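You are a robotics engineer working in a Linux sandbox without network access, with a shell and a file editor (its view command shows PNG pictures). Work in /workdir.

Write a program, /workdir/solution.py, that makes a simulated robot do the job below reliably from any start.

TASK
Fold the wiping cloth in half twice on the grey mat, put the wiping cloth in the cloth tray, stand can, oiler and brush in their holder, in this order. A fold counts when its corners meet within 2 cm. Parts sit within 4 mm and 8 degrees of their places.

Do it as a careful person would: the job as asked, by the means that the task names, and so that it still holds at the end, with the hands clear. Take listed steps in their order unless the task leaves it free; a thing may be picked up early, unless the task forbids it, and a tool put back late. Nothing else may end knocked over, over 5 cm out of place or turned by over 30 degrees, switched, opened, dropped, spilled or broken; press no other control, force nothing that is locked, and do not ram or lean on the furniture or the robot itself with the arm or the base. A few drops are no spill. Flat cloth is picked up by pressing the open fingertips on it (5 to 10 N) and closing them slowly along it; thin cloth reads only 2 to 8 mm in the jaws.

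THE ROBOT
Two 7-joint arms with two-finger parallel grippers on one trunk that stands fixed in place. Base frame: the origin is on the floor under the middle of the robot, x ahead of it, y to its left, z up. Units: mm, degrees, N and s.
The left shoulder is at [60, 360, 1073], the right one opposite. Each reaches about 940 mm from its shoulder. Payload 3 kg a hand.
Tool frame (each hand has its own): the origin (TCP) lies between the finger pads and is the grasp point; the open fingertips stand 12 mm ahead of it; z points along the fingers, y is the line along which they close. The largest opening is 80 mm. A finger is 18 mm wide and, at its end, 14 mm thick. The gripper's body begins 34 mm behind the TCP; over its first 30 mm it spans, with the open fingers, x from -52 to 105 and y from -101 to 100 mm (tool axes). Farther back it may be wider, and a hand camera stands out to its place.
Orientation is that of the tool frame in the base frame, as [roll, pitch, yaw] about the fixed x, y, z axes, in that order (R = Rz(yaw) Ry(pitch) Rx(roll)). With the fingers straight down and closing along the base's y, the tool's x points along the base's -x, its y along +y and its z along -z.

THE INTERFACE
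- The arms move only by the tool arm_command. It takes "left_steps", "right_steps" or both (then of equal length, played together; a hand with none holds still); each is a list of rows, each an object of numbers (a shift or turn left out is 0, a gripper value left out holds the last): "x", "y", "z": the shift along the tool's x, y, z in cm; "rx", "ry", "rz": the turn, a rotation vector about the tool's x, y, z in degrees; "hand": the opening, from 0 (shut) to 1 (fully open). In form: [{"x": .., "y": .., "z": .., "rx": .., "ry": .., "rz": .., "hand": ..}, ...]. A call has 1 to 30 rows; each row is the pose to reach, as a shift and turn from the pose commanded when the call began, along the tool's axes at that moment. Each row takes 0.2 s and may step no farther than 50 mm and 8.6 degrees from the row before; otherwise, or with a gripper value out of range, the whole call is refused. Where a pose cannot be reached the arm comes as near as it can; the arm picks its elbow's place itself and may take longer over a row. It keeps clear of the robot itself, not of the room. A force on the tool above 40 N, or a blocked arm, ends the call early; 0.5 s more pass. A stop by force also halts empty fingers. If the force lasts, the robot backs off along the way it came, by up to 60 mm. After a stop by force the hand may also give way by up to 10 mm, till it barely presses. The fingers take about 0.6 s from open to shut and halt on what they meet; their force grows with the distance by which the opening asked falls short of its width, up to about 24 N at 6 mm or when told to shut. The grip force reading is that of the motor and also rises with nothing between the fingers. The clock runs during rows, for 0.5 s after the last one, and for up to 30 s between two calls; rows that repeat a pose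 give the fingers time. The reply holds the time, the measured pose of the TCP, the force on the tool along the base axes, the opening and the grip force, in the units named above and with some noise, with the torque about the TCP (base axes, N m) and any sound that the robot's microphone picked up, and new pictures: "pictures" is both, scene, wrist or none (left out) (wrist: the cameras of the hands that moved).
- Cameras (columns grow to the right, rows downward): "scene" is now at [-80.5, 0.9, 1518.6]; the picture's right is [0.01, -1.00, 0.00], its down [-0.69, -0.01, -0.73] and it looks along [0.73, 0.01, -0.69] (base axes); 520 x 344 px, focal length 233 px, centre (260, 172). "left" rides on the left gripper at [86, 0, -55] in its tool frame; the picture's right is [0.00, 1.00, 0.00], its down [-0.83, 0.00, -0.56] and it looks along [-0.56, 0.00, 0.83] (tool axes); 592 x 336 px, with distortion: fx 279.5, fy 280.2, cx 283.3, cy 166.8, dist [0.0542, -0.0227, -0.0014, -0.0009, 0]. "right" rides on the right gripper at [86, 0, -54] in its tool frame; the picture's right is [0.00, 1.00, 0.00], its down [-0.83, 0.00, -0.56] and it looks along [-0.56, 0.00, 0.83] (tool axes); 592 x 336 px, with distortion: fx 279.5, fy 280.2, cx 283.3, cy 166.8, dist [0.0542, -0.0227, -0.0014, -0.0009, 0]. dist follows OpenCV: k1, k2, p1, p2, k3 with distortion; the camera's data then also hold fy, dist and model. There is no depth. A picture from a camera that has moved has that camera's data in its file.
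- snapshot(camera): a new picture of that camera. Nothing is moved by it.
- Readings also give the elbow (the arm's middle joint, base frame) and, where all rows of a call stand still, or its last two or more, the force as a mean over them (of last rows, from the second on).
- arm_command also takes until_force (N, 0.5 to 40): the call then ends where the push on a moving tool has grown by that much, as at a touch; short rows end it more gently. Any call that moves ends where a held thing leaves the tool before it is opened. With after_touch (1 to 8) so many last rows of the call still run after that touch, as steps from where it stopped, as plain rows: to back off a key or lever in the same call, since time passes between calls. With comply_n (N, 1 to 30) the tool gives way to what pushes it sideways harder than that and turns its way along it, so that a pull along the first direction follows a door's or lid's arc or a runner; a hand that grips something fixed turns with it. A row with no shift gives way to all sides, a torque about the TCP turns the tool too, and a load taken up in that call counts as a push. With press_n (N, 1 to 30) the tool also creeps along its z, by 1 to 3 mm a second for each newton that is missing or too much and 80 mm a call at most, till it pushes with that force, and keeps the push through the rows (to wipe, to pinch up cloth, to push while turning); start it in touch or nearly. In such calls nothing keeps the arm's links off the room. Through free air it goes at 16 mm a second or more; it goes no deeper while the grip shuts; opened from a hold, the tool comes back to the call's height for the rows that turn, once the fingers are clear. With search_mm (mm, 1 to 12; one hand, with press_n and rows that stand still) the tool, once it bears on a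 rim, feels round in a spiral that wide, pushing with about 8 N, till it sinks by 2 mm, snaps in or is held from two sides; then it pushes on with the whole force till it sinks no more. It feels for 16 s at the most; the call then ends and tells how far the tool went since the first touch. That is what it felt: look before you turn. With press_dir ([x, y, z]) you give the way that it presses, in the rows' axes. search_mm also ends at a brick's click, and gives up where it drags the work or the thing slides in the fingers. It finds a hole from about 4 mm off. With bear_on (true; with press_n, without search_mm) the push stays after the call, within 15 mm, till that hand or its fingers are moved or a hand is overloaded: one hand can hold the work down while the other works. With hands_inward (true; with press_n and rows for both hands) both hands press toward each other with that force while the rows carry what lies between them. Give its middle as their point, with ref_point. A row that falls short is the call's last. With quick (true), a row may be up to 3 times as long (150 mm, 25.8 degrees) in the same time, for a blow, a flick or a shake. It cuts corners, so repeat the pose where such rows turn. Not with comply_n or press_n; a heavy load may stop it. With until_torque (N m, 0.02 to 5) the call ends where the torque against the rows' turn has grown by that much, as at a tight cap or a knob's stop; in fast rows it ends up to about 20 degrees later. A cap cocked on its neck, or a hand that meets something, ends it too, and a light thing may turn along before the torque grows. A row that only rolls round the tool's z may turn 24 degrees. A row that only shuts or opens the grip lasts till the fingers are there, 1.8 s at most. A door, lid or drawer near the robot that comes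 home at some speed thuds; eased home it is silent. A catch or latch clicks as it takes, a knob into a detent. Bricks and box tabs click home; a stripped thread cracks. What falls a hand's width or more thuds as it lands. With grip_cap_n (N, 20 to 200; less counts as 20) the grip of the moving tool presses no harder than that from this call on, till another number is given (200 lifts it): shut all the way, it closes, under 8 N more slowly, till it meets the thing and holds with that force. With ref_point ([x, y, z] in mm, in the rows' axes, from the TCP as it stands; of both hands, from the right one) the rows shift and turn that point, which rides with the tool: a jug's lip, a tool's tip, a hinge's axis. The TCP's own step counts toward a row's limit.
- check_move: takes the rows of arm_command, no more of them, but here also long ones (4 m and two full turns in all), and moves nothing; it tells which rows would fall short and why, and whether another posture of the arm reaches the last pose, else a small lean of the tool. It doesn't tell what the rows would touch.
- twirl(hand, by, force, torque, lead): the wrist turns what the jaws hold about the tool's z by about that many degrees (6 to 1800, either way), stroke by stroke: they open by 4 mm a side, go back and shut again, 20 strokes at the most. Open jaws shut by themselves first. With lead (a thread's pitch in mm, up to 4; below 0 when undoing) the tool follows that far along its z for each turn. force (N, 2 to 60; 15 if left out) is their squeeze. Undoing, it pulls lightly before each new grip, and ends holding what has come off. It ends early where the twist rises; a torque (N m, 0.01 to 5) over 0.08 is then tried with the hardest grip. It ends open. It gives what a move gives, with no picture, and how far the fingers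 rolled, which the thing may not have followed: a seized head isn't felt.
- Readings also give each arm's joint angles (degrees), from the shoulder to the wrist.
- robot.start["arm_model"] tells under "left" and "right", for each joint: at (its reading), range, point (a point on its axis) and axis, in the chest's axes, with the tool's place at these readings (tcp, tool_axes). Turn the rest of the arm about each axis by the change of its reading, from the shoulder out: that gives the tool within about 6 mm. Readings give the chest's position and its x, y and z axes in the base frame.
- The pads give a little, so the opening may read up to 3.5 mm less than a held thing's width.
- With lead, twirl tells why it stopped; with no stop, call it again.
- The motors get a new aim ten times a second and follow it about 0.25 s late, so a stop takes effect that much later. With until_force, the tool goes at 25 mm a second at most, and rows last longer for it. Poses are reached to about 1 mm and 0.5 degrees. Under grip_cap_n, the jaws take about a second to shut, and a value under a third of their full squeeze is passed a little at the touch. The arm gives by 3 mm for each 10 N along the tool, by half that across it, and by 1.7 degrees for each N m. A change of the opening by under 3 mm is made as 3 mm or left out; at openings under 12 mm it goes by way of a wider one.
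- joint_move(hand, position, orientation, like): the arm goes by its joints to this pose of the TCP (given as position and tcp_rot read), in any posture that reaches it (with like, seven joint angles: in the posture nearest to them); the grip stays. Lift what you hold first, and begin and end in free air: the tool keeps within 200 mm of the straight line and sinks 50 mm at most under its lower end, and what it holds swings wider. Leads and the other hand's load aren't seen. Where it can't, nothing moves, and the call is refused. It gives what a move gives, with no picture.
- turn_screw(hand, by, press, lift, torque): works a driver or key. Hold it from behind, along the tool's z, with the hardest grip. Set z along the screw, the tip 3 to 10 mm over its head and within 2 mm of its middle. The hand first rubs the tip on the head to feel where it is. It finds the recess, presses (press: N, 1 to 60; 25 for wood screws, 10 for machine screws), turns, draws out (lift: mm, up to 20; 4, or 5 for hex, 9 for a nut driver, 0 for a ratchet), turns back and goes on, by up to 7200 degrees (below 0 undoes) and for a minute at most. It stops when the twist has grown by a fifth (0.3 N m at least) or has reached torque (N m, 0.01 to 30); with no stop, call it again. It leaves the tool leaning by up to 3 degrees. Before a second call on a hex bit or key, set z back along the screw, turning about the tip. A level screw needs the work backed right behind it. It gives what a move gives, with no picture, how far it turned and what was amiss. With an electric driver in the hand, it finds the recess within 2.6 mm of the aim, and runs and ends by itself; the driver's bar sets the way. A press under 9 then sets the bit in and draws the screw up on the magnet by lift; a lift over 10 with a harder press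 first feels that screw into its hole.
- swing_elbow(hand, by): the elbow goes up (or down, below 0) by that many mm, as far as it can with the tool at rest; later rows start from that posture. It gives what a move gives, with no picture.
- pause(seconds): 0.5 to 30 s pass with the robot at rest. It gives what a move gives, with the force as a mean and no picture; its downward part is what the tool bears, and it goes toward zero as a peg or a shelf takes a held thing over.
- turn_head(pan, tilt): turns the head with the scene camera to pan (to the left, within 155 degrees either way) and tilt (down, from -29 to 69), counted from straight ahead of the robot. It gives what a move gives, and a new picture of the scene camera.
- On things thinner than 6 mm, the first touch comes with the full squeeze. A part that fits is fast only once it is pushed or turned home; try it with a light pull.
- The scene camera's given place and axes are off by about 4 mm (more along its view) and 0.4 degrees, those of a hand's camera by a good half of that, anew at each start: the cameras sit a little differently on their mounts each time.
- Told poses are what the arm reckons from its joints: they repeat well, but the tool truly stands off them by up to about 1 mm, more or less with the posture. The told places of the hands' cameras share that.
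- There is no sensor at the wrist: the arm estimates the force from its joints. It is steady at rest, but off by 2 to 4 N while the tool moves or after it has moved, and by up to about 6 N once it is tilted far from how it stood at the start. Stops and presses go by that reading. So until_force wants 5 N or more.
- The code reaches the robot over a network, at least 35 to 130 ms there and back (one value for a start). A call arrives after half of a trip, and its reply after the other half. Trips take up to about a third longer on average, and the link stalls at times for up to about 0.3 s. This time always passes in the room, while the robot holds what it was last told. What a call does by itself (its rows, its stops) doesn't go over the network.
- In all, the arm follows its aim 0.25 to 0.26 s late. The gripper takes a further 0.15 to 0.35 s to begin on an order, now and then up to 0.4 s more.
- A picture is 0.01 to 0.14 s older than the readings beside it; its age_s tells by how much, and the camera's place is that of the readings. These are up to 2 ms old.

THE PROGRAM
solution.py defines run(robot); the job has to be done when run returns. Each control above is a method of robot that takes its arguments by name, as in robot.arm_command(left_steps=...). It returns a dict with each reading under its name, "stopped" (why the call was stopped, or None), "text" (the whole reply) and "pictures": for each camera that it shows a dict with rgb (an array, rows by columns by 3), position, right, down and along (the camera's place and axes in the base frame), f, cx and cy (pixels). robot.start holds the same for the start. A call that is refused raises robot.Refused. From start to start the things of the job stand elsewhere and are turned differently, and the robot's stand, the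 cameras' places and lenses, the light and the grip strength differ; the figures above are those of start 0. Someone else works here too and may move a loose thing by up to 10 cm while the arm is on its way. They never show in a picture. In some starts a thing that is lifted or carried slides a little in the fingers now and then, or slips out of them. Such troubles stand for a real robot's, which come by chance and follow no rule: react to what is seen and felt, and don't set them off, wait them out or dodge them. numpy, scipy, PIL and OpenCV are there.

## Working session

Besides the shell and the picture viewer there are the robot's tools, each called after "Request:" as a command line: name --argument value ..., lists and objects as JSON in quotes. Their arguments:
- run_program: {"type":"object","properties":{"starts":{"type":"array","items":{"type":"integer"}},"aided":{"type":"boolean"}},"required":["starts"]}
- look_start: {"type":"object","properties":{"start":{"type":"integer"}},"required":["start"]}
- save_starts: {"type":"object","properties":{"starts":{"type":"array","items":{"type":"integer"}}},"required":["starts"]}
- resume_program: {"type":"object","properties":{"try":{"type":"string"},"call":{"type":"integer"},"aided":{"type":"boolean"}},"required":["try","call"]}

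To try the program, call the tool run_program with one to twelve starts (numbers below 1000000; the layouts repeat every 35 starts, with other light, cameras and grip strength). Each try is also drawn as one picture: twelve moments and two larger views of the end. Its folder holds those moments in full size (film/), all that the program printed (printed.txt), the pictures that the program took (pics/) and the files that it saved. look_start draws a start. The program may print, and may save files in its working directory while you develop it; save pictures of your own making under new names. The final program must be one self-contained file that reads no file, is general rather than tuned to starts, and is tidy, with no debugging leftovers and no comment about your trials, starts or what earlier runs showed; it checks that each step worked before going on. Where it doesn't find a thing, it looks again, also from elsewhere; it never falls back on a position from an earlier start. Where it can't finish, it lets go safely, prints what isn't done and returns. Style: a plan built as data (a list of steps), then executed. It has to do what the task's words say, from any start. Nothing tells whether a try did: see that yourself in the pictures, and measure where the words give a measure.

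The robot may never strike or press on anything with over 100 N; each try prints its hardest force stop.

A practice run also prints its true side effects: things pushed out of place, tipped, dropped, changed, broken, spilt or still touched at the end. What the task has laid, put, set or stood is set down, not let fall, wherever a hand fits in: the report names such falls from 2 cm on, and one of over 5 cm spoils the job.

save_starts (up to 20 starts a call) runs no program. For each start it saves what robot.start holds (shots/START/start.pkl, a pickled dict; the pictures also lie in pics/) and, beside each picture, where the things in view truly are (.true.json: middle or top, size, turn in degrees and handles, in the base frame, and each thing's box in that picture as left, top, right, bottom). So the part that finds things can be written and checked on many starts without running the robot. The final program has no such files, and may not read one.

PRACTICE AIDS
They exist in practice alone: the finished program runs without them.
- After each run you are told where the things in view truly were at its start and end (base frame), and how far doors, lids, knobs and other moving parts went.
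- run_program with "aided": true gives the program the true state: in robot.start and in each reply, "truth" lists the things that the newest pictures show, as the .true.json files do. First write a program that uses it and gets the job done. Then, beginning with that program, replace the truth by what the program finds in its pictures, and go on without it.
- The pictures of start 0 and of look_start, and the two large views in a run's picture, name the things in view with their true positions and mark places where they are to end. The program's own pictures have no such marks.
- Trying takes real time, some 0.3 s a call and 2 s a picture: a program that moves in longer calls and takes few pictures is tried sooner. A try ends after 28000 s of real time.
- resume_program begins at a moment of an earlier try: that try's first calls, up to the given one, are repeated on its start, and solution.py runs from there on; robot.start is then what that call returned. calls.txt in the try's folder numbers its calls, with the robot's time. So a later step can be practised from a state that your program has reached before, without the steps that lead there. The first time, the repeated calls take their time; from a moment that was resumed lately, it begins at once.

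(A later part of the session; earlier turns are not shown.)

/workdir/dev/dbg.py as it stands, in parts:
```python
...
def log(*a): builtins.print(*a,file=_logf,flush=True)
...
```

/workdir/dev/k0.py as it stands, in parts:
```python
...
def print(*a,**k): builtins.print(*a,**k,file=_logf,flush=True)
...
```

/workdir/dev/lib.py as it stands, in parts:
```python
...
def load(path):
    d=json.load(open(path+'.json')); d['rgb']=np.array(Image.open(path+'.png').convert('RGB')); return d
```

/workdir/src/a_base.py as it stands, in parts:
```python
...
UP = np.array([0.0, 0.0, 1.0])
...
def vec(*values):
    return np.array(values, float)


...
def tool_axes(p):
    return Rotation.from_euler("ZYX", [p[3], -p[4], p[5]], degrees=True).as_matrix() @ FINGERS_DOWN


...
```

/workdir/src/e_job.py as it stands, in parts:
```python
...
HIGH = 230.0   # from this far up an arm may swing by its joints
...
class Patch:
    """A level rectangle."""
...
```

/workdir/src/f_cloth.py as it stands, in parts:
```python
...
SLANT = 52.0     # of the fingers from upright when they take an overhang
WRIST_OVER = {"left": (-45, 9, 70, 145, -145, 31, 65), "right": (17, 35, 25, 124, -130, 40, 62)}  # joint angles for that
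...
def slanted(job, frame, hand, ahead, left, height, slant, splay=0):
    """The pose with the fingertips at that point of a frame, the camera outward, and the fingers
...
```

```bash
cd /workdir; cat src/e_job.py src/g_stand.py
```

```text
# ---------------------------------------------------------------- what is known of the bench

BENCH_HEIGHT = 740.0  # the usual height of a bench; the hands' cameras measure it
MAT_SIZE = (404.0, 430.0)
TRAY_SIZE, TRAY_HEIGHT = (220.0, 220.0), 30.0
HOLDER_SIZE, HOLDER_HEIGHT, HOLE_DEPTH = (60.0, 160.0), 36.0, 30.0
CLEAR = 165.0  # a TCP this far over the bench passes over everything on it
HIGH = 230.0   # from this far up an arm may swing by its joints
ELBOW_UP = (0, -2, 0, 127, 0, 55, 0)  # joint angles
CAMERA = vec(86, 0, -55)  # a hand's camera in its tool frame ...
SIGHT = vec(-0.415, 0, 0.91)  # ... and the middle of what it sees past the fingers
MOUNT_SPREAD = (1.0, 1.0, 1.0, 0.1, 0.1, 0.1)


@dataclass
class Patch:
    """A level rectangle."""
    centre: np.ndarray
    angle: float
    size: tuple

    def spot(self, x, y):
        return self.centre + x * towards(self.angle) + y * towards(self.angle + 90)

    def local(self, points):
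        return (points[..., :2] - self.centre) @ np.transpose([towards(self.angle), towards(self.angle + 90)])

    def margin(self, points):
        """How far inside the points are; below zero outside."""
        return (vec(*self.size) / 2 - abs(self.local(points))).min(-1)

    def block(self, top):
        return at_height([self.spot(x, y) for x in np.arange(-0.5, 0.51, 0.1) * self.size[0]
                          for y in np.arange(-0.5, 0.51, 0.05) * self.size[1]], top)


class Job:
    """The robot and what it has found so far."""

    def __init__(self, robot):
        self.robot = robot
        self.arms = Arms(robot)
        self.mounts = {h: np.zeros(6) for h in HANDS}
        self.z = BENCH_HEIGHT
        self.mat = self.tray = self.holder = self.cloth = None
        self.front = None  # its centre is where the mat's right side would meet the bench's front edge
        self.holes = {}   # tool: middle of its hole
        self.places = {}  # tool: (foot, axis)
        self.homes = []   # where tools have stood on the bench

    def scene(self, pan, tilt):
        return View(self.robot.turn_head(pan=pan, tilt=tilt)["pictures"]["scene"])

    def picture(self, hand):
        return View(self.robot.snapshot(camera=hand)["pictures"][hand], self.mounts[hand])

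    def travel(self, goals, opening=None, rest=0):
        """Takes hands up, across and down to their goals."""
        paths = {}
        for hand, goal in goals.items():
            here = self.arms.aim[hand]
            paths[hand] = [raised(p, max(0, self.z + CLEAR - p[2])) for p in (here, goal)] + [goal]
        self.arms.move(paths, opening, rest=rest)

    def park(self, *hands):
        """Takes hands out of the way and their elbows back up."""
        arms = self.arms
        for hand in hands:
            goal = pose(arms.shoulder[hand][:2] + (390, 70 * SIDE[hand]), self.z + 310)
            if norm(goal - arms.aim[hand]) > 5:
                if arms.aim[hand][2] < self.z + HIGH - 5:
                    self.travel({hand: goal})
                arms.swing(hand, goal, ELBOW_UP)

    def look(self, hand, target, yaw, lean, distance):
        """A picture of a point from that distance, or from as near to that pose as the arm reaches."""
        goal = pose((0, 0), 0, yaw, lean)
        goal[:3] = target - tool_axes(goal) @ (CAMERA + distance * SIGHT)
        goal[2] = max(goal[2], self.z + CLEAR)
        back = unit(self.arms.shoulder[hand][:2] - goal[:2])
        for pull in range(0, 400, 10):
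            if self.arms.reaches(hand, shifted(goal, pull * back)):
                self.travel({hand: shifted(goal, pull * back)}, rest=2)
                return self.picture(hand)
        raise Failed("no pose to look from")


# ---------------------------------------------------------------- steps: the survey

def survey_bench(job):
    """Rough places of mat, tray and holder from the head's camera."""
    job.park(*HANDS)
    wanted = {"mat": ("light", MAT_SIZE, 0, 6), "tray": ("light", TRAY_SIZE, TRAY_HEIGHT, 5),
              "holder": ("wood", HOLDER_SIZE, HOLDER_HEIGHT - 6, 5)}
    for pan, tilt in ((0, 45), (-20, 50), (20, 50)):
        view = job.scene(pan, tilt)
        for name, (colour, size, height, step) in list(wanted.items()):
            angles = np.arange(-42, 43, 6)
            centre, k, contrast = search_outline(view, view.mask(colour), [rectangle(0, size, a) for a in angles],
                                                 job.z + height, (750, 0), 360, step)
            if contrast > 0.25:
                setattr(job, name, Patch(centre, angles[k], size))
                del wanted[name]
        if not wanted:
            return
    raise Failed("cannot see the " + " or the ".join(wanted))


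def measure_mat(job):
    """Measures the mat from several sides, and with it the bench's height and the left camera's mount."""
    mat = job.mat
    views = [job.look("left", at_height(mat.spot(x, y), job.z), mat.angle + yaw, lean, distance)
             for x, y, yaw, lean, distance in ((-40, 0, 0, -10, 450), (-130, -130, 50, 10, 330), (-130, -130, 0, 20, 330),
                                               (-150, -100, -165, -20, 350), (-60, -80, -90, 0, 380))]
    values, share = fit_outline(views, lambda v, _: {"light": rectangle(v[:3], v[4:6], v[3])},
                                np.r_[mat.centre, job.z, mat.angle, mat.size, np.zeros(6)],
                                np.r_[[30] * 6, MOUNT_SPREAD], (36, 20, 8, 4, 2), with_mount=True)
    if share < 0.6:
        raise Failed("cannot make out the mat's edges")
    job.mat, job.z = Patch(values[:2], values[3], tuple(values[4:6])), values[2]
    job.mounts["left"][:] = values[-6:]


def measure_holder(job):
    """Measures the holes from several sides, and with them the right camera's mount."""
    top = job.z + HOLDER_HEIGHT
    job.park("left")
    first = job.look("right", at_height(job.holder.centre, top), 0, -5, 300)
    found = [search_outline(first, -np.log(first.rgb[..., 0] + 10), [flat_circle(0, t.hole)], top,
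                            job.holder.centre, 100, 1) for t in TOOLS]
    holes = np.array([centre for centre, _, _ in found])
    views = [first] + [job.look("right", at_height(holes.mean(0), top), yaw, lean, distance)
                       for yaw, lean, distance in ((-60, 10, 250), (0, 20, 220), (90, 20, 220), (170, -20, 230))]

    def rims(v, _):
        return {"shade": np.hstack([flat_circle(np.r_[v[2 * i:2 * i + 2], v[6]], t.hole) for i, t in enumerate(TOOLS)])}

    values, share = fit_outline(views, rims, np.r_[holes.ravel(), top, np.zeros(6)],
                                np.r_[[30] * 6, 0.5, MOUNT_SPREAD], (7, 4, 2), with_mount=True)
    if share < 0.7:
        raise Failed("cannot make out the holder's holes")
    holes = values[:6].reshape(3, 2)
    job.holes = dict(zip(TOOLS, at_height(holes, values[6])))
    job.holder = Patch(0.53 * holes[0] + 0.47 * holes[2], heading(holes[0] - holes[2]) - 90, HOLDER_SIZE)
    job.mounts["right"][:] = values[-6:]


def measure_tray(job):
    """Finds the tray's rim and fits those of its sides that stand out against the bare bench."""
    rim = job.z + TRAY_HEIGHT
    for yaw in (0, 50, -50):
        view = job.look("right", at_height(job.tray.centre, rim), yaw, -10, 420)
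        angles = np.arange(-44, 45, 2)
        centre, k, contrast = search_outline(view, view.mask("light"), [rectangle(0, TRAY_SIZE, a) for a in angles],
                                             rim, job.tray.centre, 130, 3)
        if contrast > 0.3:
            clear = job.mat.margin(rectangle(at_height(centre, rim), TRAY_SIZE, angles[k])[0]) < -35
            values, _ = fit_outline([view], lambda v, _: {"light": rectangle(at_height(v, rim), TRAY_SIZE, v[2])[:, clear]},
                                    np.r_[centre, angles[k]], vec(30, 30, 10), (26, 8, 3))
            job.tray = Patch(values[:2], values[2], TRAY_SIZE)
            return
    raise Failed("cannot make out the tray")


def feel_front_edge(job):
    """Touches the bench's front edge with the left fingertips."""
    arms, mat = job.arms, job.mat

    def before_mat(gap, height):
        return {"left": pose(mat.spot(-mat.size[0] / 2 - gap, 0), job.z + height, mat.angle)}

    job.park("right")
    for gap in (40, 70, 100):
        job.travel(before_mat(gap, 25), 0)
        if not arms.move(before_mat(gap, 0), step=5, until_force=5):
            if not arms.move(before_mat(0, 0), step=2.5, until_force=5):
                break
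            edge = mat.local(arms.where("left"))[0] + FINGER_WIDTH / 2
            job.front = Patch(mat.spot(edge, -mat.size[1] / 2), mat.angle, (0, 0))
            arms.move(before_mat(gap, 0))
            return
    raise Failed("the fingertips do not meet the edge")


# ---------------------------------------------------------------- steps: the tools

def obstacles(job, tool):
    others = [t.surface(*place) for t, place in job.places.items() if t is not tool]
    return np.vstack([job.tray.block(job.z + TRAY_HEIGHT + 4), job.holder.block(job.z + HOLDER_HEIGHT), *others])


def upright(axis):
    return axis[2] > np.cos(np.radians(6))


def in_its_hole(job, tool):
    foot, axis = job.places[tool]
    return axis[2] > np.cos(np.radians(8)) and norm(foot - job.holes[tool] + HOLE_DEPTH * UP) < 8


def glance(job, tool, pan):
    """Where on the bench the head's camera sees most of the tool's colour."""
    job.park("right")
    view = job.scene(pan, 48)
    spots = at_height(floor_grid(job.holder.spot(120, 0), 330, 5).reshape(-1, 2), job.z + 35)
    return spots[np.nan_to_num(view.sample(cv2.blur(view.mask(tool.colour), (3, 3)), spots)).argmax()]


def find_tools(job, wanted):
    """Looks over the loose tools from three sides until each of the wanted ones is seen."""
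    missing = list(wanted)
    for attempt in range(6):
        known = attempt == 0 and all(t in job.places for t in missing)
        spots = [job.places[t][0] if known else glance(job, t, -20 + 15 * (attempt % 2)) for t in missing[:1]]
        spots += [job.places[t][0] for t in missing[1:] if t in job.places]
        target = at_height(np.mean(spots, axis=0), job.z + 45)
        views = [job.look("right", target, yaw + 25 * (attempt % 3), lean, 360)
                 for yaw, lean in ((70, 0), (0, 0), (-70, 10))]
        region = np.vstack([at_height(floor_grid(target, 260, 6).reshape(-1, 2), job.z + h) for h in range(8, 130, 7)])
        for tool in list(missing):
            place = search_tool(tool, views, region)
            if place is None:
                continue
            if upright(place[1]) and max(job.holder.margin(place[0]), job.tray.margin(place[0])) < 0:
                place = fit_tool(tool, views, at_height(place[0], job.z), UP, (20, 20, 0.1, 0.01), (4, 2))[:2]
                job.homes.append(place[0])
            job.places[tool] = place
            missing.remove(tool)
        if not missing:
            return
    if wanted[0] in missing:
        raise Failed(f"cannot find the {wanted[0].name}")


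def still_there(job, tool):
    """Checks the tool's place in a new picture from where the hand is, and refines it."""
    view = job.picture("right")
    foot, axis = job.places[tool]
    new_foot, new_axis, share = fit_tool(tool, [view], foot, axis, (5, 5, 0.05, 0.01), (6, 3, 1.5))
    if share < 0.45 or norm(new_foot - foot) > 5:
        return False
    job.places[tool] = new_foot, new_axis
    return True


def wide_opening(tool):
    return 2 * tool.radius(tool.grip - 3) + 20


def choose_grip(job, tool):
    """The reachable grip on a standing tool that leaves the most room round the hand."""
    point = job.places[tool][0] + tool.grip * UP
    points = obstacles(job, tool)
    grips = [pose(point, point[2], yaw, lean) for yaw in range(-90, 181, 15) for lean in (10, 20, 30)]
    grips = [p for p in grips if job.arms.reaches("right", p) and job.arms.reaches("right", raised(p, 140))]
    best = max(grips, default=None,
               key=lambda p: min(room(p, wide_opening(tool), points), 18) - abs(p[3] - 30) / 40 - abs(p[4] - 20) / 4)
    if best is None or room(best, wide_opening(tool), points) < 2:
        raise Failed(f"no room to grip the {tool.name}")
    return best


def close_on(job, tool, height):
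    arms = job.arms
    width = 2 * tool.radius(height - 3)
    arms.jaws(["right"], [*np.arange(arms.opening("right") - 4, width - 6, -4), 0, 0, 0])
    if abs(arms.opening("right") - width) > 6:
        arms.jaws(["right"], [wide_opening(tool)] * 3)
        return False
    arms.carrying = "right"
    return True


def release(job, tool):
    arms = job.arms
    arms.carrying = None
    held = arms.opening("right")
    arms.jaws(["right"], [held + 3.5, held + 3.5, held + 7, held + 11, held + 15, held + 15])
    arms.lift(["right"], tool.length - tool.grip + 40, step=12)


def pick_up(job, tool):
    """Grips the standing tool. False where it has moved meanwhile or the jaws miss it."""
    arms, grip = job.arms, choose_grip(job, tool)

    def over_it(height):
        return pose(job.places[tool][0], grip[2] + height, *grip[3:])

    job.travel({"right": over_it(tool.length - tool.grip + 25)}, wide_opening(tool), rest=2)
    if not still_there(job, tool) or arms.move({"right": over_it(3)}, step=10, until_force=8):
        return False
    arms.move({"right": over_it(0)}, rest=2)
    if not still_there(job, tool):
        return False
    arms.move({"right": over_it(0)})
    return close_on(job, tool, tool.grip)


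class Hold:
    """How a standing tool sits in the right hand."""

    def __init__(self, job, tool):
        self.job, self.tool = job, tool
        self.set(*job.places[tool])

    def set(self, foot, axis):
        hand = self.job.arms.where("right")
        self.foot, self.axis = (foot - hand[:3]) @ tool_axes(hand) * (1, 0, 1), axis @ tool_axes(hand)

    def check(self):
        """Takes in what a new picture shows of a slide or a turn in the fingers."""
        hand = self.job.arms.where("right")
        foot, axis = hand[:3] + tool_axes(hand) @ self.foot, tool_axes(hand) @ self.axis
        view = self.job.picture("right")
        fits = [fit_tool(self.tool, [view], foot - slide * axis, axis, (1, 1, 10, 3), (8, 4, 1.5)) for slide in (0, 10)]
        foot, axis, share = max(fits, key=lambda fit: fit[2])
        if share > 0.5:
            self.set(foot, axis)

    def pose(self, foot, yaw):
        """The hand's pose that has the tool upright with its foot at that point."""
        p = pose((0, 0), 0, yaw, np.degrees(np.arctan2(-self.axis[0], -self.axis[2])))
        return shifted(p, foot - tool_axes(p) @ self.foot)


def choose_route(job, hold, start, yaw):
    """A way for the tool's foot to the holder's free end: (point, yaw) pairs, low over the bare bench
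    where there is room, and the yaw at the hole."""
    tool, hole = hold.tool, job.holes[hold.tool]
    points = obstacles(job, tool)
    end_yaw = max(range(-60, 151, 15), key=lambda a: -abs(a - yaw) / 30 + min(
        room(hold.pose(hole - HOLE_DEPTH * UP, a), wide_opening(tool), points), 14))

    def merit(route):
        knots = [np.array([[*foot, a, 0, 0]]) for foot, a in [*route, (hole + 8 * UP, end_yaw)]]
        least, over_tray, length = 14, 0, 0
        for *foot, a, _, _ in (k[0] for k in in_steps(knots, 12, 12)):
            beside = points[points[:, 2] > foot[2] - 4]
            least = min(least, room(hold.pose(vec(*foot), a), wide_opening(tool) - 18, points),
                        norm(beside[:, :2] - foot[:2]).min(initial=99) - tool.radius(0))
            over_tray += job.tray.margin(vec(*foot)) > -tool.radius(0)
            length += 1
        return 10 * least - length - 2 * over_tray - (route[0][0][2] - job.z) / 8

    routes = []
    for height, side, (x, y) in itertools.product((10, 48, 140), (0, -30, 30), ((0, 0), (0, 45), (0, -45), (-45, 0))):
        z = max(job.z + height, start[2] + 10)
        gate = job.holder.spot(side, -job.holder.size[1] / 2 - tool.radius(0) - 22)
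        via = (start[:2] + gate) / 2 + (x, y)
        routes.append([(at_height(start, z), yaw), (at_height(via, z), yaw), (at_height(gate, z), (yaw + end_yaw) / 2),
                       (at_height(gate, max(z, hole[2] + 10)), end_yaw)])
    return max(routes, key=merit), end_yaw


def insert(job, hold, yaw):
    """Lowers the held tool into its hole until it stands on the bottom."""
    arms, hole = job.arms, job.holes[hold.tool]
    for _ in range(3):
        arms.move({"right": hold.pose(hole + 7 * UP, yaw)}, step=15, rest=2)
        hold.check()
        arms.move({"right": hold.pose(hole + 4 * UP, yaw)})
        bottom = hold.pose(hole - HOLE_DEPTH * UP, yaw)
        arms.move({"right": raised(bottom, -8)}, step=4, until_force=5)
        if arms.where("right")[2] > bottom[2] + 3:
            down = [float(c) for c in -UP @ tool_axes(bottom)]
            arms.jaws(["right"], [None] * 3, press_n=8, press_dir=down, search_mm=4)
        if arms.where("right")[2] < bottom[2] + 12:
            return
        arms.move({"right": pose(arms.where("right"), bottom[2] + HOLE_DEPTH + 7, *bottom[3:])}, step=10)
    raise Failed(f"the {hold.tool.name} does not go into its hole")


def carry_to_hole(job, tool):
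    arms, hold = job.arms, Hold(job, tool)
    route, yaw = choose_route(job, hold, job.places[tool][0], arms.where("right")[3])
    arms.move({"right": [hold.pose(*knot) for knot in route]}, step=15, turn=6, rest=2)
    hold.check()
    arms.move({"right": [hold.pose(*route[-1]), hold.pose(at_height(job.holes[tool], route[-1][0][2]), yaw)]}, step=15)
    insert(job, hold, yaw)
    release(job, tool)
    job.places[tool] = job.holes[tool] - HOLE_DEPTH * UP, UP


def choose_low_grip(job, tool):
    """A grip across a tool that has fallen over, and the lean at which the hand then holds it upright."""
    foot, axis = job.places[tool]
    tilt, opening = np.degrees(np.arccos(axis[2])), wide_opening(tool) - 6
    points, own, choices = obstacles(job, tool), tool.surface(foot, axis), []
    for half_turns, lean, back in itertools.product((-1, 0, 1, 2), range(-60, 61, 10), (0, 15, 30)):
        point = foot + (tool.grip - back) * axis
        p = pose(point, point[2], heading(axis) + 180 * half_turns, lean)
        p = raised(p, max(0, job.z + 2 - lowest(p, finger_boxes(opening))))
        standing = lean + (-tilt if half_turns % 2 else tilt)
        if (-82 <= standing <= 52 and lowest(p, HAND_BOXES) > job.z + 4 and room(p, None, own) > 2
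                and job.arms.reaches("right", p) and job.arms.reaches("right", raised(p, 150))):
            choices.append((min(room(p, opening, points), 8) - abs(standing) / 30 - back / 20, p, standing, back))
    if not choices:
        raise Failed(f"cannot get at the {tool.name} where it lies")
    return max(choices, key=lambda choice: choice[0])[1:]


def stand_up(job, tool):
    """Picks a fallen tool up and stands it on a free place where a tool stood before."""
    arms = job.arms
    grip, lean, back = choose_low_grip(job, tool)
    job.travel({"right": raised(grip, 45)}, wide_opening(tool) - 6)
    arms.move({"right": grip}, step=6, until_force=8)
    if not close_on(job, tool, tool.grip - back):
        return
    foot_in_hand = (job.places[tool][0] - arms.where("right")[:3]) @ tool_axes(grip)
    points, choices = obstacles(job, tool), []
    for home, yaw in itertools.product(job.homes, range(-90, 201, 15)):
        p = pose((0, 0), 0, yaw, lean)
        p = shifted(p, home - tool_axes(p) @ foot_in_hand)
        if arms.reaches("right", p) and arms.reaches("right", raised(p, 150)):
            free = min(room(p, wide_opening(tool), points), norm(points[:, :2] - home[:2]).min() - 25, 15)
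            choices.append((free - abs(yaw - grip[3]) / 40 - norm(home - grip[:3]) / 100, p))
    if not choices:
        raise Failed(f"no place to stand the {tool.name}")
    goal = max(choices, key=lambda choice: choice[0])[1]
    high = job.z + tool.grip + 150
    arms.move({"right": [raised(grip, 20), pose(grip, high - 50, *grip[3:]), pose(goal, high, *goal[3:]),
                         raised(goal, 12)]}, step=15, turn=5)
    arms.lift(["right"], -22, step=3, until_force=5)
    job.places[tool] = goal[:3] + tool_axes(goal) @ foot_in_hand, UP
    release(job, tool)


def stand_in_holder(job, tool):
    for _ in range(8):
        find_tools(job, TOOLS[TOOLS.index(tool):])
        if in_its_hole(job, tool):
            return
        try:
            if not upright(job.places[tool][1]):
                stand_up(job, tool)
            elif pick_up(job, tool):
                return carry_to_hole(job, tool)
        except Slipped:
            job.arms.carrying = None
            job.places[tool] = at_height(job.arms.where("right"), job.z), UP
    raise Failed(f"the {tool.name} keeps getting away")
```

```bash
cd /workdir; cat dev/dbg.py dev/e21.py dev/mk2.sh dev/grid.py dev/mont.py dev/last.py; ls runs | tail -5; ls runs/$(ls runs | tail -1)
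```

```text
import builtins, pickle, traceback
np.set_printoptions(precision=1, suppress=True, linewidth=200)
_logf=open('log.txt','w')
def log(*a): builtins.print(*a,file=_logf,flush=True)
def say(*a): builtins.print(*a); log(*a)
class Spy:
    def __init__(s,r): s.r=r; s.start=r.start; s.Refused=r.Refused; s.n=0; s.log=[(0,dict(r.start))]; s.things={}; s.take(r.start)
    def take(s,r):
        for t in r.get('truth') or []:
            if 'centre' in t: s.things[t['name']]=t
    def __getattr__(s,name):
        def call(**kw):
            r=getattr(s.r,name)(**kw); s.n+=1; s.take(r)
            if r.get('pictures'): s.log.append((s.n,dict(r)))
            st=traceback.extract_stack()[:-1]; tag='>'.join(f.name for f in st[-4:] if f.name not in('command','move','run','<module>'))
            hs=[h for h in HANDS if h+'_steps' in kw]
            def ps(h):
                R=Rotation.from_euler('xyz',r[h+'_tcp_rot'],degrees=True).as_matrix(); return np.r_[r[h+'_position'],Rotation.from_matrix(R@FINGERS_DOWN).as_euler('ZYX',degrees=True)*[1,-1,1]]
            log(f"[{s.n}] {tag} t={r.get('t')}",kw.get('camera',''),*[f"| {h[0]} {ps(h)} F{r[h+'_ft_force']} o={r[h+'_opening']} g={r[h+'_grasp_force']}" for h in hs],r.get('stopped') or '')
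            extra=[l for l in r['text'].split('\n') if not l.startswith(('left joints','right joints','stopped in','t:','left_','right_','chest','head','pictures'))]
            if extra: log('     ',extra)
            return r
        return call
    def save(s): pickle.dump(s.log,open('log.pkl','wb'))
NAMES={'can':'cleaner can','oiler':'oiler','brush':'dusting brush'}
def true_place(robot,t):
    T=robot.things[NAMES[t.name]]; return vec(*T['centre'])-t.length/2*UP,T['tilt']
def spy_on(job):
    G=globals(); robot=job.robot
    def wrap(name,after):
        f=G[name]
        def g(*a,**k):
            r=f(*a,**k); after(r,*a); return r
        G[name]=g
    def err(t):
        f,a=job.places[t]; tf,tt=true_place(robot,t); return f"{t.name} at {tf} tilt {tt} err {f-tf} {np.degrees(np.arccos(min(1,a[2]))):.1f}"
    wrap('find_tools',lambda r,j,w:[log('FIND',err(t)) for t in w if t in job.places])
    wrap('still_there',lambda r,j,t:(log if r else say)('STILL',r,err(t)))
    wrap('choose_grip',lambda r,j,t:log('GRIP',r,room(r,wide_opening(t),obstacles(job,t))))
    wrap('choose_route',lambda r,*a:log('ROUTE',*[np.r_[p,y] for p,y in r[0]]))
    wrap('fit_outline',lambda r,*a:log('   fit',np.round(r[0],2).tolist(),round(r[1],2)) if len(r[0])>6 else log('   share',round(r[1],2)))
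    c=Hold.check
    def check(s):
        f0=s.foot.copy(); c(s); h=job.arms.where('right'); tf,tt=true_place(robot,s.tool)
        log('HOLD',s.tool.name,'change',s.foot-f0,'err',h[:3]+tool_axes(h)@s.foot-tf,'true tilt',tt,'est',round(np.degrees(np.arccos(min(1,(tool_axes(h)@s.axis)[2]))),1))
    Hold.check=check

def true_corners(robot): return np.array(robot.things['wiping cloth']['own_corners'],float)
def spread3(c): return round(max(norm(p-q) for p in c for q in c))
def cloth_spy(job):
    G=globals(); robot=job.robot
    def wrap(name,after):
        f=G[name]
        def g(*a,**k):
            r=f(*a,**k); after(r,*a); return r
        G[name]=g
    def tc(): return true_corners(robot).ravel().astype(int) if robot.things else ''
    wrap('find_cloth',lambda r,*a:log('CLOTH',r.corners.ravel(),r.size,round(r.angle,1),'TRUE',tc()))
    def corners(r,views,c,z):
        if len(views)==2 or job.arms.aim['right'][5]<-30: log('HOVER',r[0].ravel(),round(r[1],2),'moved',(r[0]-c).ravel(),'TRUE',tc())
    wrap('fit_corners',corners)
    for n in ('pinch_middle','shut_on_overhang'): wrap(n,lambda r,*a,n=n:(log if r else say)(n,r,[(job.arms.opening(h),job.arms.grip_force(h)) for h in HANDS]))
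    wrap('overhang',lambda r,j,l:log('OVER',round(r,1),round(l,1),tc()))
    wrap('measure_tray',lambda r,j:log('TRAY',j.tray))
UPTO=99
def setup(job): pass
def run(robot):
    robot=Spy(robot); job=Job(robot); out=[]
    if robot.things: spy_on(job)
    cloth_spy(job); setup(job)
    try:
        for name,step,*details in PLAN[:UPTO]:
            log('STEP',name); step(job,*details)
            if robot.things and step in (fold_by_middle,fold_by_end,put_in_tray) and name[:2]!='sq':
                c=true_corners(robot); s=spread3(c)
                out+=[name[:4],s if s<200 else round(max(norm(c[0]-c[3]),norm(c[1]-c[2])))]
        withdraw(job)
    except Exception as e: log(traceback.format_exc()); say('ERROR',name,repr(e)[:150])
    say(*out,job.front.centre if job.front else ''); robot.save()
UPTO=9
#!/bin/bash
cd /workdir/src; cat [a-h]_*.py > ../solution.py; cd ../dev; for f in "$@"; do cat $f >> ../solution.py; done
mkdir -p /tmp/pf; cd /tmp/pf; python -m pyflakes /workdir/solution.py 2>&1 | grep -v "No module"; python -c "
import runpy; g=runpy.run_path('/workdir/solution.py'); print('ok',g['run'].__name__)"
import glob,sys
from PIL import Image, ImageDraw
run=sys.argv[1]; ks=sys.argv[2].split(','); idx=[int(i) for i in sys.argv[3].split(',')]; W=min(444,1776//len(ks)); H=W*336//592
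im=Image.new('RGB',(len(ks)*W,len(idx)*H))
for c,k in enumerate(ks):
    fs=sorted(glob.glob(f'/workdir/runs/{run}_start{k}/pics/*.png'))
    for r,i in enumerate(idx):
        f=fs[i]; a=Image.open(f).convert('RGB')
        a=(a if i!=-1 else a.crop((148,60,444,228))).resize((W,H),Image.LANCZOS)
        ImageDraw.Draw(a).text((3,3),f'{k} '+f[-13:],fill=(255,0,0)); im.paste(a,(c*W,r*H))
im.save('/workdir/pics/m.png')
import sys,glob,os,numpy as np
from PIL import Image, ImageDraw
# mont.py run cols scale names...
runs=sys.argv[1].split(","); cols=int(sys.argv[2]); sc=float(sys.argv[3]); fs=[]
for run,n in [(sorted(glob.glob(f"/workdir/runs/{r}*"))[0],n) for r in runs for n in sys.argv[4:]]:
    fs+=sorted(glob.glob(f'{run}/pics/{n}*.png')) or sorted(glob.glob(f'{run}/{n}*.png'))
W,H=int(592*sc),int(344*sc)
im=Image.new('RGB',(W*cols,H*(-(-len(fs)//cols))))
for i,f in enumerate(fs):
    a=Image.open(f).convert('RGB'); k=min(W/a.width,H/a.height); a=a.resize((int(a.width*k),int(a.height*k)),Image.LANCZOS)
    ImageDraw.Draw(a).text((3,3),os.path.basename(f),fill=(255,0,0))
    im.paste(a,(i%cols*W,i//cols*H))
im.save('/workdir/pics/m.png')
import sys,glob,os
from PIL import Image, ImageDraw
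# last.py run idx(comma, negative) crop-scale
run=sys.argv[1]; idx=[int(i) for i in sys.argv[2].split(',')]; box=eval(sys.argv[3]) if len(sys.argv)>3 else (196,30,396,230); sc=float(sys.argv[4]) if len(sys.argv)>4 else 2
ds=sorted(glob.glob(f'/workdir/runs/{run}*'),key=lambda d:int(d.split('start')[1])); W,H=int((box[2]-box[0])*sc),int((box[3]-box[1])*sc)
n=len(ds)*len(idx); cols=int(sys.argv[5]) if len(sys.argv)>5 else min(len(ds),max(1,1700//W)); im=Image.new('RGB',(W*cols,H*-(-n//cols))); k=0
for i in idx:
    for d in ds:
        f=sorted(glob.glob(d+'/pics/*.png'))[i]; a=Image.open(f).convert('RGB').crop(box).resize((W,H),Image.LANCZOS)
        ImageDraw.Draw(a).text((3,3),d.split('_')[-1]+' '+os.path.basename(f),fill=(255,0,0)); im.paste(a,(k%cols*W,k//cols*H)); k+=1
im.save('/workdir/pics/m.png')
029_start19
029_start20
029_start21
029_start22
029_start26
calls.txt
film
film.png
log.pkl
log.txt
pics
printed.txt
solution.py
```

```bash
cd /workdir/runs; for d in 029_start*; do echo == $d; grep -E "OVER |shut_on_overhang (True|False)|TRAY" $d/log.txt | cut -c1-150; cat $d/printed.txt | tail -3; done; grep -n "no way" -B12 029_start22/log.txt | cut -c1-220 | tail -40
```

```text
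== 029_start12
HOVER [561.8 305.1 573.5   9.3 864.3  25.8 853.6 318.6] 0.94 moved [ 1.4  1.6  3.2 -0.1  0.7 -1.4  0.9  1.8] TRUE [561 305 741 571  10 741 864  24 741
OVER 16.7 293.6 [531   6 741 830   6 742 827   9 741 528  12 737]
HOVER [533.3 149.1 528.4   5.8 830.1   3.8 828.7 153. ] 0.79 moved [ 2.3 -4.2  0.   1.3  2.8 -1.7  2.6 -0.1] TRUE [531   6 741 830   6 742 827   9 741
shut_on_overhang True [(2.9, 29.4), (2.6, 43.0)]
OVER 16.7 293.6 [534   8 759 826   3 742 823   6 741 532  15 759]
TRAY Patch(centre=array([ 817. , -134.9]), angle=np.float64(-0.13286308562497665), size=(220.0, 220.0))
OVER -132.7 145.2 [829   6 744 830   2 742 828   6 741 828  12 746]
OVER 17.4 145.2 [678   6 744 679   2 742 676   6 741 677  12 746]
HOVER [535.2 158.4 533.8   4.3 679.8   1.8 681.9 154.1] 0.91 moved [ 2.9  3.6  5.  -0.1  3.  -0.   3.4  0. ] TRUE [678   6 744 679   2 742 676   6 741
shut_on_overhang True [(79.9, 0.0), (7.7, 18.2)]
fold 8 fold 11 put  11 [550.1 -16.3]
== 029_start13
HOVER [565.1 306.  572.5   9.3 865.9  26.8 852.8 318.5] 0.94 moved [ 2.9  1.6  0.7 -2.7  2.4 -3.6  0.3  1.6] TRUE [562 306 741 572  10 741 866  26 741
OVER 15.8 291.4 [530  10 740 829   7 743 828  10 741 529  12 737]
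HOVER [533.7 157.6 529.1   9.3 828.9   6.4 829.1 154. ] 1.0 moved [-0.  -1.4 -0.4 -1.7  2.8 -2.2  3.4 -1. ] TRUE [530  10 740 829   7 743 828  10 741 
shut_on_overhang True [(3.6, 11.4), (2.7, 30.5)]
OVER 15.8 291.4 [533  12 760 827   5 743 826   9 741 533  15 759]
TRAY Patch(centre=array([ 817.2, -135.2]), angle=np.float64(0.03989931664320533), size=(220.0, 220.0))
OVER -133.4 144.8 [828   7 744 833   6 743 831   9 741 827  10 746]
OVER 16.6 144.8 [677   6 744 682   5 743 680   9 741 676   9 746]
HOVER [533.9 157.4 533.7   4.9 681.7   7.2 681.2 153.7] 0.92 moved [ 1.3  2.7  2.4 -0.   2.5  0.   3.5 -1.1] TRUE [677   6 744 682   5 743 680   9 741
shut_on_overhang True [(80.1, 0.2), (8.4, 30.4)]
fold 4 fold 8 put  25 [550.5 -14.6]
== 029_start14
HOVER [562.5 311.  570.7  13.6 862.8  28.  853.5 321.3] 0.94 moved [ 1.1  3.4  1.7 -0.1 -0.1 -1.8 -0.   3.5] TRUE [561 310 741 569  14 741 863  28 741
OVER 19.1 293.9 [528   7 737 826   5 743 825   8 741 527  10 734]
HOVER [529.3 156.3 525.6   6.9 823.7   6.3 824.7 153. ] 0.92 moved [-2.1  2.1 -2.4  1.3 -1.5  3.3  0.1  1.8] TRUE [528   7 737 826   5 743 825   8 741
shut_on_overhang True [(2.9, 12.0), (2.6, 40.4)]
OVER 19.1 293.9 [530  10 761 823   3 743 823   7 741 530  13 760]
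TRAY Patch(centre=array([ 815.8, -135.7]), angle=np.float64(-0.6145105721168205), size=(220.0, 220.0))
OVER -128.0 147.5 [827   3 744 826   3 743 825   7 741 824   6 746]
OVER 17.9 147.5 [681   6 744 679   5 743 678   9 741 677   9 746]
HOVER [533.5 156.8 531.7   3.7 681.5   4.5 680.9 154.2] 0.95 moved [ 1.   4.1  1.4 -0.   0.8  0.   2.2  0.4] TRUE [681   6 744 679   5 743 678   9 741
shut_on_overhang True [(79.7, 0.0), (4.3, 39.8)]
fold 5 fold 5 put  11 [550.  -15.5]
== 029_start15
HOVER [565.5 310.1 569.2  11.1 865.   26.9 851.8 319.6] 0.95 moved [ 2.9  3.8 -1.3 -2.9  3.1 -2.8 -1.5  3.2] TRUE [561 308 741 570  12 741 863  26 741
OVER 14.8 291.5 [530   8 740 829   6 743 827   9 741 529  11 737]
HOVER [535.1 156.1 529.1   7.8 830.1   6.1 830.4 153.6] 0.8 moved [ 1.3 -0.6 -1.6 -0.6  3.6 -0.2  3.9  1.2] TRUE [530   8 740 829   6 743 827   9 741 
shut_on_overhang True [(3.7, 9.3), (2.9, 20.4)]
OVER 14.8 291.5 [533   9 759 826   4 743 825   7 741 532  13 759]
TRAY Patch(centre=array([ 818.3, -136.4]), angle=np.float64(-0.35691460428296573), size=(220.0, 220.0))
OVER -134.8 144.7 [828   4 744 832   4 743 830   7 741 827   6 747]
OVER 16.8 144.7 [675   5 744 679   5 743 677   8 741 674   7 747]
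HOVER [533.  160.5 530.9   6.9 678.8   5.8 681.4 154.2] 0.95 moved [-0.4  4.5  0.9 -0.   2.1 -0.   2.6  0.9] TRUE [675   5 744 679   5 743 677   8 741
shut_on_overhang True [(80.1, 0.1), (8.6, 13.7)]
fold 4 fold 7 put  15 [549.8 -13.8]
== 029_start16
HOVER [565.  306.9 571.7  10.4 862.2  24.5 855.7 316.2] 0.95 moved [ 1.3  2.3  2.1 -0.8 -0.7 -1.   0.7  2.2] TRUE [562 306 741 569  11 741 863  23 741
OVER 16.3 292.8 [529   6 740 828   4 742 825   6 741 527  12 736]
HOVER [532.7 151.1 526.4   6.6 826.6   4.6 825.9 151.7] 0.92 moved [ 0.  -3.2 -1.7  1.1 -0.2  1.4 -0.   1.5] TRUE [529   6 740 828   4 742 825   6 741
shut_on_overhang True [(3.7, 8.2), (2.7, 25.5)]
OVER 16.3 292.8 [532   8 760 825   2 742 822   4 741 530  15 760]
TRAY Patch(centre=array([ 817.5, -134.4]), angle=np.float64(-0.13772044493414157), size=(220.0, 220.0))
OVER -131.7 145.9 [826   2 744 824   1 743 821   3 741 825   5 746]
OVER 17.6 145.9 [678   5 744 676   5 743 673   7 741 676   9 746]
HOVER [532.1 158.1 532.6   4.9 679.1   4.2 681.2 153.9] 0.97 moved [ 1.3  3.4  3.  -0.   1.6 -0.   2.4  0.9] TRUE [678   5 744 676   5 743 673   7 741
shut_on_overhang True [(79.9, 0.1), (5.1, 24.8)]
fold 7 fold 7 put  7 [549.7 -15.4]
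== 029_start17
HOVER [564.7 306.6 571.4   8.9 864.8  23.6 852.7 318.4] 0.94 moved [ 1.6  2.4  0.3 -3.2  1.7 -4.2 -0.8  2.7] TRUE [563 307 741 570  11 741 863  23 741
OVER 16.4 291.0 [527  12 737 824  -3 743 823   0 741 526  15 734]
HOVER [532.9 159.4 524.3  10.5 822.4  -1.2 828.2 145.3] 0.94 moved [-1.6 -0.1 -3.  -1.1  0.1 -0.4  0.5  0.3] TRUE [527  12 737 824  -3 743 823   0 741
shut_on_overhang True [(2.8, 23.1), (2.8, 22.9)]
OVER 16.4 291.0 [529  15 762 821  -2 743 820   0 741 529  18 761]
TRAY Patch(centre=array([ 817.5, -136.7]), angle=np.float64(-0.1046634591361235), size=(220.0, 220.0))
OVER -130.3 147.2 [827  -5 744 824  -2 743 823   1 741 823  -2 746]
OVER 18.0 147.2 [681   4 744 679   7 743 677  10 741 678   7 746]
HOVER [533.1 155.3 530.4   4.1 681.6   6.3 681.8 153.2] 0.9 moved [ 0.9  1.1  0.8 -0.   1.6  0.   3.1 -1.7] TRUE [681   4 744 679   7 743 677  10 741 
shut_on_overhang True [(80.0, 0.0), (5.2, 22.9)]
fold 4 fold 8 put  9 [550.7 -15.1]
== 029_start18
HOVER [563.6 310.6 568.8  11.8 858.6  28.8 850.6 319.5] 0.98 moved [ 1.8  4.4 -0.1 -1.9 -3.4 -1.1 -2.1  4. ] TRUE [559 309 741 567  13 741 860  28 741
OVER 14.8 292.6 [530   4 740 829   4 743 827   6 741 529   7 737]
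HOVER [532.4 152.9 528.    4.7 826.5   3.3 825.1 150.6] 0.99 moved [-2.7  0.8 -3.7  0.8 -2.   0.8 -2.1  0.6] TRUE [530   4 740 829   4 743 827   6 741
shut_on_overhang True [(2.5, 37.1), (2.9, 36.6)]
OVER 14.8 292.6 [533   6 760 826   2 743 825   5 741 532   9 760]
TRAY Patch(centre=array([ 816.6, -134.3]), angle=np.float64(0.12999704569397855), size=(220.0, 220.0))
OVER -135.5 147.2 [832   2 744 829   1 743 828   4 741 830   5 746]
OVER 17.7 147.2 [677   5 744 674   5 743 672   8 741 674   8 746]
HOVER [531.8 159.7 526.6   7.6 676.3   4.9 680.4 153.1] 0.97 moved [-2.2  3.4 -1.4  0.1 -1.6  0.  -1.   0.7] TRUE [677   5 744 674   5 743 672   8 741
shut_on_overhang True [(79.9, 0.0), (4.7, 25.6)]
fold 4 fold 5 put  6 [550.1 -14.7]
== 029_start19
HOVER [564.9 308.4 572.1  11.1 865.2  25.3 857.2 317.9] 0.94 moved [ 0.8  1.5  2.1 -1.4  0.8 -1.1  1.   1.6] TRUE [564 307 741 570  12 741 864  23 741
OVER 16.0 293.9 [531   6 741 830   8 743 828  10 741 530  10 738]
HOVER [532.4 156.1 530.1   7.  830.9   7.4 828.5 155.7] 0.85 moved [-0.2  0.4  0.1  0.7  1.3 -0.4  1.9  0.5] TRUE [531   6 741 830   8 743 828  10 741
shut_on_overhang True [(4.1, 6.9), (2.7, 34.6)]
OVER 16.0 293.9 [534   8 759 827   6 743 826   9 741 533  11 759]
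TRAY Patch(centre=array([ 817.9, -134.7]), angle=np.float64(-0.12065268823614048), size=(220.0, 220.0))
OVER -136.6 145.1 [831   8 744 835   6 743 833   9 741 830  11 746]
OVER 17.1 145.1 [675   3 744 679   1 743 677   4 741 673   6 746]
HOVER [534.6 155.6 533.5   2.3 680.    2.4 682.  151.8] 0.97 moved [ 1.9  2.9  3.6 -0.1  2.8 -0.   2.7 -0.1] TRUE [675   3 744 679   1 743 677   4 741
shut_on_overhang True [(79.8, 0.1), (4.6, 35.2)]
fold 4 fold 8 put  8 [550.4 -15.4]
== 029_start20
HOVER [565.9 311.2 567.6  12.2 861.5  26.  852.7 318. ] 0.95 moved [ 2.7  4.2 -0.8 -2.5  0.7 -2.7 -1.2  3.8] TRUE [560 309 741 566  13 741 860  25 741
OVER 13.3 290.9 [530   3 740 829   4 743 827   6 741 529   6 737]
OVER 18.7 290.9 [527   4 731 823   3 743 821   5 741 526   7 728]
HOVER [527.6 154.3 525.7   5.4 824.5   3.  825.  150.8] 0.91 moved [-4.6  1.7 -4.9 -0.6  2.6 -0.7  2.6  0.6] TRUE [527   4 731 823   3 743 821   5 741
shut_on_overhang True [(2.9, 9.1), (2.7, 30.0)]
OVER 18.7 290.9 [527   6 761 820   3 743 819   5 741 527   9 760]
TRAY Patch(centre=array([ 819.1, -134.6]), angle=np.float64(-0.2615137807112291), size=(220.0, 220.0))
OVER -126.8 147.3 [823   0 744 819   2 743 817   4 741 819   2 748]
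OVER 17.4 147.3 [679   4 744 675   6 743 673   9 741 674   6 748]
HOVER [533.8 158.5 529.4   5.4 682.3   5.5 683.8 154.3] 0.95 moved [ 1.2  4.3  1.  -0.   2.7 -0.   3.7  1.5] TRUE [679   4 744 675   6 743 673   9 741
shut_on_overhang True [(80.1, 0.2), (4.9, 23.9)]
fold 4 fold 8 put  7 [549.9 -14.3]
== 029_start21
HOVER [562.2 308.6 571.4  11.  865.6  27.9 855.7 319.5] 0.94 moved [ 0.2  1.4  1.2 -1.5  1.6 -1.1  1.   1.5] TRUE [562 307 741 571  11 741 864  26 741
OVER 16.3 293.8 [530   6 741 829   6 742 825   8 741 527  13 736]
HOVER [532.2 152.9 526.1   7.2 830.1   8.2 828.7 155.7] 0.82 moved [ 0.7 -3.  -1.3  0.6  2.6  2.3  2.3  2.4] TRUE [530   6 741 829   6 742 825   8 741
shut_on_overhang True [(3.8, 10.6), (2.7, 31.1)]
OVER 16.3 293.8 [533   8 759 824   2 742 821   4 741 531  15 759]
TRAY Patch(centre=array([ 817.9, -135.4]), angle=np.float64(-0.1492804002788736), size=(220.0, 220.0))
OVER -135.6 144.5 [830   7 744 831   2 742 828   4 741 830  12 746]
OVER 16.6 144.5 [675   6 744 676   1 742 673   3 741 675  11 746]
HOVER [533.6 159.9 531.2   6.6 678.    2.1 682.  155.5] 0.95 moved [ 0.8  2.7  3.3 -0.1  2.5 -0.1  2.7  0.6] TRUE [675   6 744 676   1 742 673   3 741
shut_on_overhang True [(79.9, 0.0), (4.6, 31.2)]
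fold 8 fold 11 put  9 [549.4 -14.9]
== 029_start22
HOVER [563.  310.  569.7  10.8 861.4  29.  852.8 320.1] 0.96 moved [ 1.1  3.9 -0.3 -1.8 -2.3 -0.1 -1.   3.3] TRUE [560 308 741 569  12 741 862  27 741
OVER 16.5 293.8 [529   6 739 827   3 743 826   7 741 528   9 736]
ERROR fold the cloth in half again Refused('it found no way there; nothing moved')
fold 5 [550.  -14.8]
== 029_start26
HOVER [565.7 307.6 571.9  10.4 859.4  24.7 852.3 317.5] 0.95 moved [ 2.3  3.8  1.6 -2.3 -2.6 -2.7 -0.8  3.2] TRUE [561 307 741 567  12 741 861  23 741
OVER 13.4 291.2 [532   5 741 830   5 742 828   7 741 529   9 738]
OVER 16.9 291.2 [529   5 737 826   5 742 824   7 741 527   9 733]
HOVER [529.2 153.5 528.2   6.  826.4   5.1 825.2 152.3] 0.89 moved [-2.6  0.8 -3.3  1.2  0.5 -0.6  0.6  0.5] TRUE [529   5 737 826   5 742 824   7 741
shut_on_overhang True [(2.7, 38.6), (2.7, 39.4)]
OVER 16.9 291.2 [530   8 761 823   4 742 820   6 741 529  13 760]
TRAY Patch(centre=array([ 818.6, -134. ]), angle=np.float64(-0.08000980636987874), size=(220.0, 220.0))
OVER -131.1 145.4 [827   4 743 823   2 743 820   5 741 825   7 746]
OVER 18.7 145.4 [677   6 743 673   4 743 671   7 741 676   9 746]
HOVER [532.7 158.9 532.    5.1 680.5   5.5 680.6 156. ] 0.98 moved [ 1.7  5.1  2.3 -0.   2.4  0.   3.5  1.7] TRUE [677   6 743 673   4 743 671   7 741
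shut_on_overhang True [(79.6, 0.2), (4.4, 38.8)]
fold 5 fold 7 put  8 [551.3 -15.3]
117-  File "solution.py", line 841, in shut_on_overhang
118-    arms.swing(hand, entry[hand][0], WRIST_OVER[hand])
119-    ~~~~~~~~~~^^^^^^^^^^^^^^^^^^^^^^^^^^^^^^^^^^^^^^^^
120-  File "solution.py", line 169, in swing
121-    reply = self.robot.joint_move(hand=hand, position=goal[:3].tolist(), orientation=turn.tolist(), like=list(posture))
122-  File "solution.py", line 1241, in call
123-    r=getattr(s.r,name)(**kw); s.n+=1; s.take(r)
126-           ~~~~~~~~~~~~^^
129:Refused: it found no way there; nothing moved
130-
131:ERROR fold the cloth in half again Refused('it found no way there; nothing moved')
```

```bash
cd /workdir/runs; grep -n "OVER 16.5" -B14 029_start22/log.txt | cut -c1-250; tail -5 029_start22/calls.txt | cut -c1-300; grep -n "shut_on_overhang>swing" -A1 -B6 029_start21/log.txt | cut -c1-250 | head -40; cat ../dev/ids.py | head -20
```

```text
91-   fit [594.89, 306.75, 595.37, 10.37, 743.12, 13.33, 743.13, 303.66] 1.0
92-CLOTH [594.9 306.7 595.4  10.4 743.1  13.3 743.1 303.7] [148.  293.4] 0.0 TRUE [594 308 743 595   9 743 599  10 741 597 309 741]
93-STEP turn the cloth for the second fold
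94-[61] slide_cloth>travel t=135.3  | l [669.9 157.6 767.9   0.2  -0.    0.2] F[-0.1, 1.2, -0.1] o=80.1 g=0.0 
95-[62] press>lift t=136.9  | l [670.4 157.9 754.8   0.2   0.1   0.1] F[1.4, 1.7, 0.8] o=80.1 g=0.1 stopped in row 5 (left hand): the force on the tool changed by as much as was asked; the commanded pose now lies on the row's line, as far along as th
96-[63] slide_cloth>press>jaws t=138.3  | l [670.5 157.8 754.5   0.2   0.2   0.1] F[1.9, 2.3, 5.0] o=79.9 g=0.0 
97-[64] slide_cloth t=143.8  | l [679.9  80.5 754.6  89.8   0.1   0. ] F[3.0, 4.5, 3.4] o=80.1 g=0.1 
98-[65] slide_cloth>lift t=144.9  | l [678.6  79.6 796.6  89.8  -0.    0.2] F[1.8, 2.9, 0.3] o=80.1 g=0.1 
99-[66] look>travel t=149.5  | l [ 655.6   84.7 1158.3   -0.1  -15.    -0.3] F[1.4, 2.6, -2.2] o=80.1 g=0.0 
100-[67] g>find_cloth>look>picture t=None left 
101-      ['taken']
102-   fit [534.24, 155.36, 530.11, 6.79, 826.96, 2.94, 827.83, 151.09] 1.0
103-CLOTH [534.2 155.4 530.1   6.8 827.    2.9 827.8 151.1] [295.2 148.4] -0.8 TRUE [529   6 739 827   3 743 826   7 741 528   9 736]
104-STEP fold the cloth in half again
105:OVER 16.5 293.8 [529   6 739 827   3 743 826   7 741 528   9 736]
63 138.3 s arm_command
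64 143.8 s arm_command
65 144.9 s arm_command
66 149.5 s arm_command
67 149.5 s snapshot
99-[66] g>find_cloth>look>picture t=None left 
100-      ['taken']
101-   fit [531.5, 155.97, 527.42, 6.62, 827.5, 5.9, 826.43, 153.29] 1.0
102-CLOTH [531.5 156.  527.4   6.6 827.5   5.9 826.4 153.3] [297.5 148.4] -0.4 TRUE [530   6 741 829   6 742 825   8 741 527  13 736]
103-STEP fold the cloth in half again
104-OVER 16.3 293.8 [530   6 741 829   6 742 825   8 741 527  13 736]
105:[67] take_near_end>g>shut_on_overhang>swing t=151.5  
106:[68] take_near_end>g>shut_on_overhang>swing t=154.7  
107-[69] g>shut_on_overhang>cloth_unmoved>picture t=None left 
--
143-[91] g>find_cloth>look>picture t=None left 
144-      ['taken']
145-   fit [532.77, 157.21, 527.93, 6.67, 675.47, 2.2, 679.3, 154.92] 1.0
146-CLOTH [532.8 157.2 527.9   6.7 675.5   2.2 679.3 154.9] [147.1 151.7] -1.5 TRUE [675   6 744 676   1 742 673   3 741 675  11 746]
147-OVER 16.6 144.5 [675   6 744 676   1 742 673   3 741 675  11 746]
148-[92] put_in_tray>take_near_end>park>swing t=219.1  
149:[93] take_near_end>g>shut_on_overhang>swing t=222.1  
150-[94] g>shut_on_overhang>cloth_unmoved>picture t=None right 
IDS={0: [527.5, 128.0, 1034.2], 1: [560.4, 165.5, 1065.5], 2: [653.1, 208.6, 1005.0], 3: [635.2, 157.5, 1010.9], 4: [588.1, 133.8, 1079.0], 5: [554.1, 203.6, 1062.0], 6: [642.9, 141.1, 1044.4], 7: [515.0, 104.1, 1028.1], 8: [541.1, 210.8, 1032.2], 9: [521.4, 182.8, 1042.0], 10: [647.0, 138.7, 1033.3], 11: [517.0, 165.7, 1094.7], 12: [529.7, 129.2, 1093.2], 13: [488.6, 189.7, 1029.2], 14: [605.9, 161.8, 1070.8], 15: [534.5, 100.5, 1002.5], 16: [555.8, 221.7, 1001.5], 17: [565.2, 179.7, 1084.4], 18: [551.7, 206.7, 1085.8], 19: [535.7, 123.7, 1076.4], 20: [601.6, 121.5, 1069.9], 21: [511.4, 164.4, 1086.0], 22: [584.3, 164.3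, 1033.2], 23: [596.7, 120.3, 1025.7], 24: [589.6, 180.0, 1048.1], 25: [642.4, 145.9, 995.0], 26: [632.1, 221.5, 1012.5], 27: [567.1, 164.6, 991.9], 28: [504.8, 111.8, 1037.9], 29: [555.6, 146.4, 1002.9], 30: [514.9, 212.3, 1030.2], 31: [586.1, 127.1, 1081.7], 32: [524.1, 179.5, 1056.0], 33: [659.5, 217.9, 1067.3], 34: [566.8, 128.8, 1094.4]}
def start_id(robot):
    p=robot.start['left_position']
    return min(IDS,key=lambda i:sum((a-b)**2 for a,b in zip(IDS[i],p)))
```

```bash
cd /workdir/dev; cat > e22.py <<'EOF'
def run(robot):
    if 'arm_model' not in robot.start:
        print(list(robot.start))
    front=Patch(vec(550,-14.8),0,(0,0))
    class J: z=740.
    goal=slanted(J,front,'left',-45,95+61,HIGH,SLANT,2)
    turn = Rotation.from_matrix(tool_axes(goal)).as_euler("xyz", degrees=True)
    r=robot.pause(seconds=0.5); print(r['left_joint angles'],r['left_position'],goal)
    for k,dz in enumerate((0,0,0,30,60)):
        try:
            r=robot.joint_move(hand='left',position=(goal[:3]+dz*UP).tolist(),orientation=turn.tolist(),like=list(WRIST_OVER['left']))
            print(k,'ok',r['left_joint angles'],r['t']); break
        except robot.Refused as e: print(k,e)
EOF
./mk2.sh e22.py; grep -n "left_joint\|left joints" ../runs/029_start21/log.txt | head -2; python - <<'EOF'
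import pickle
for s in (21,22,12):
    L=pickle.load(open(f'/workdir/runs/029_start{s}/log.pkl','rb'))
    for n,r in L:
        if 60<n<72: print(s,n,[k for k in r if 'joint' in k] and (r['left_joint angles'],r['right_joint angles']))
EOF
```

```text
ok run
21 66 []
21 69 []
21 70 []
22 67 []
12 66 []
12 69 []
12 70 []
```

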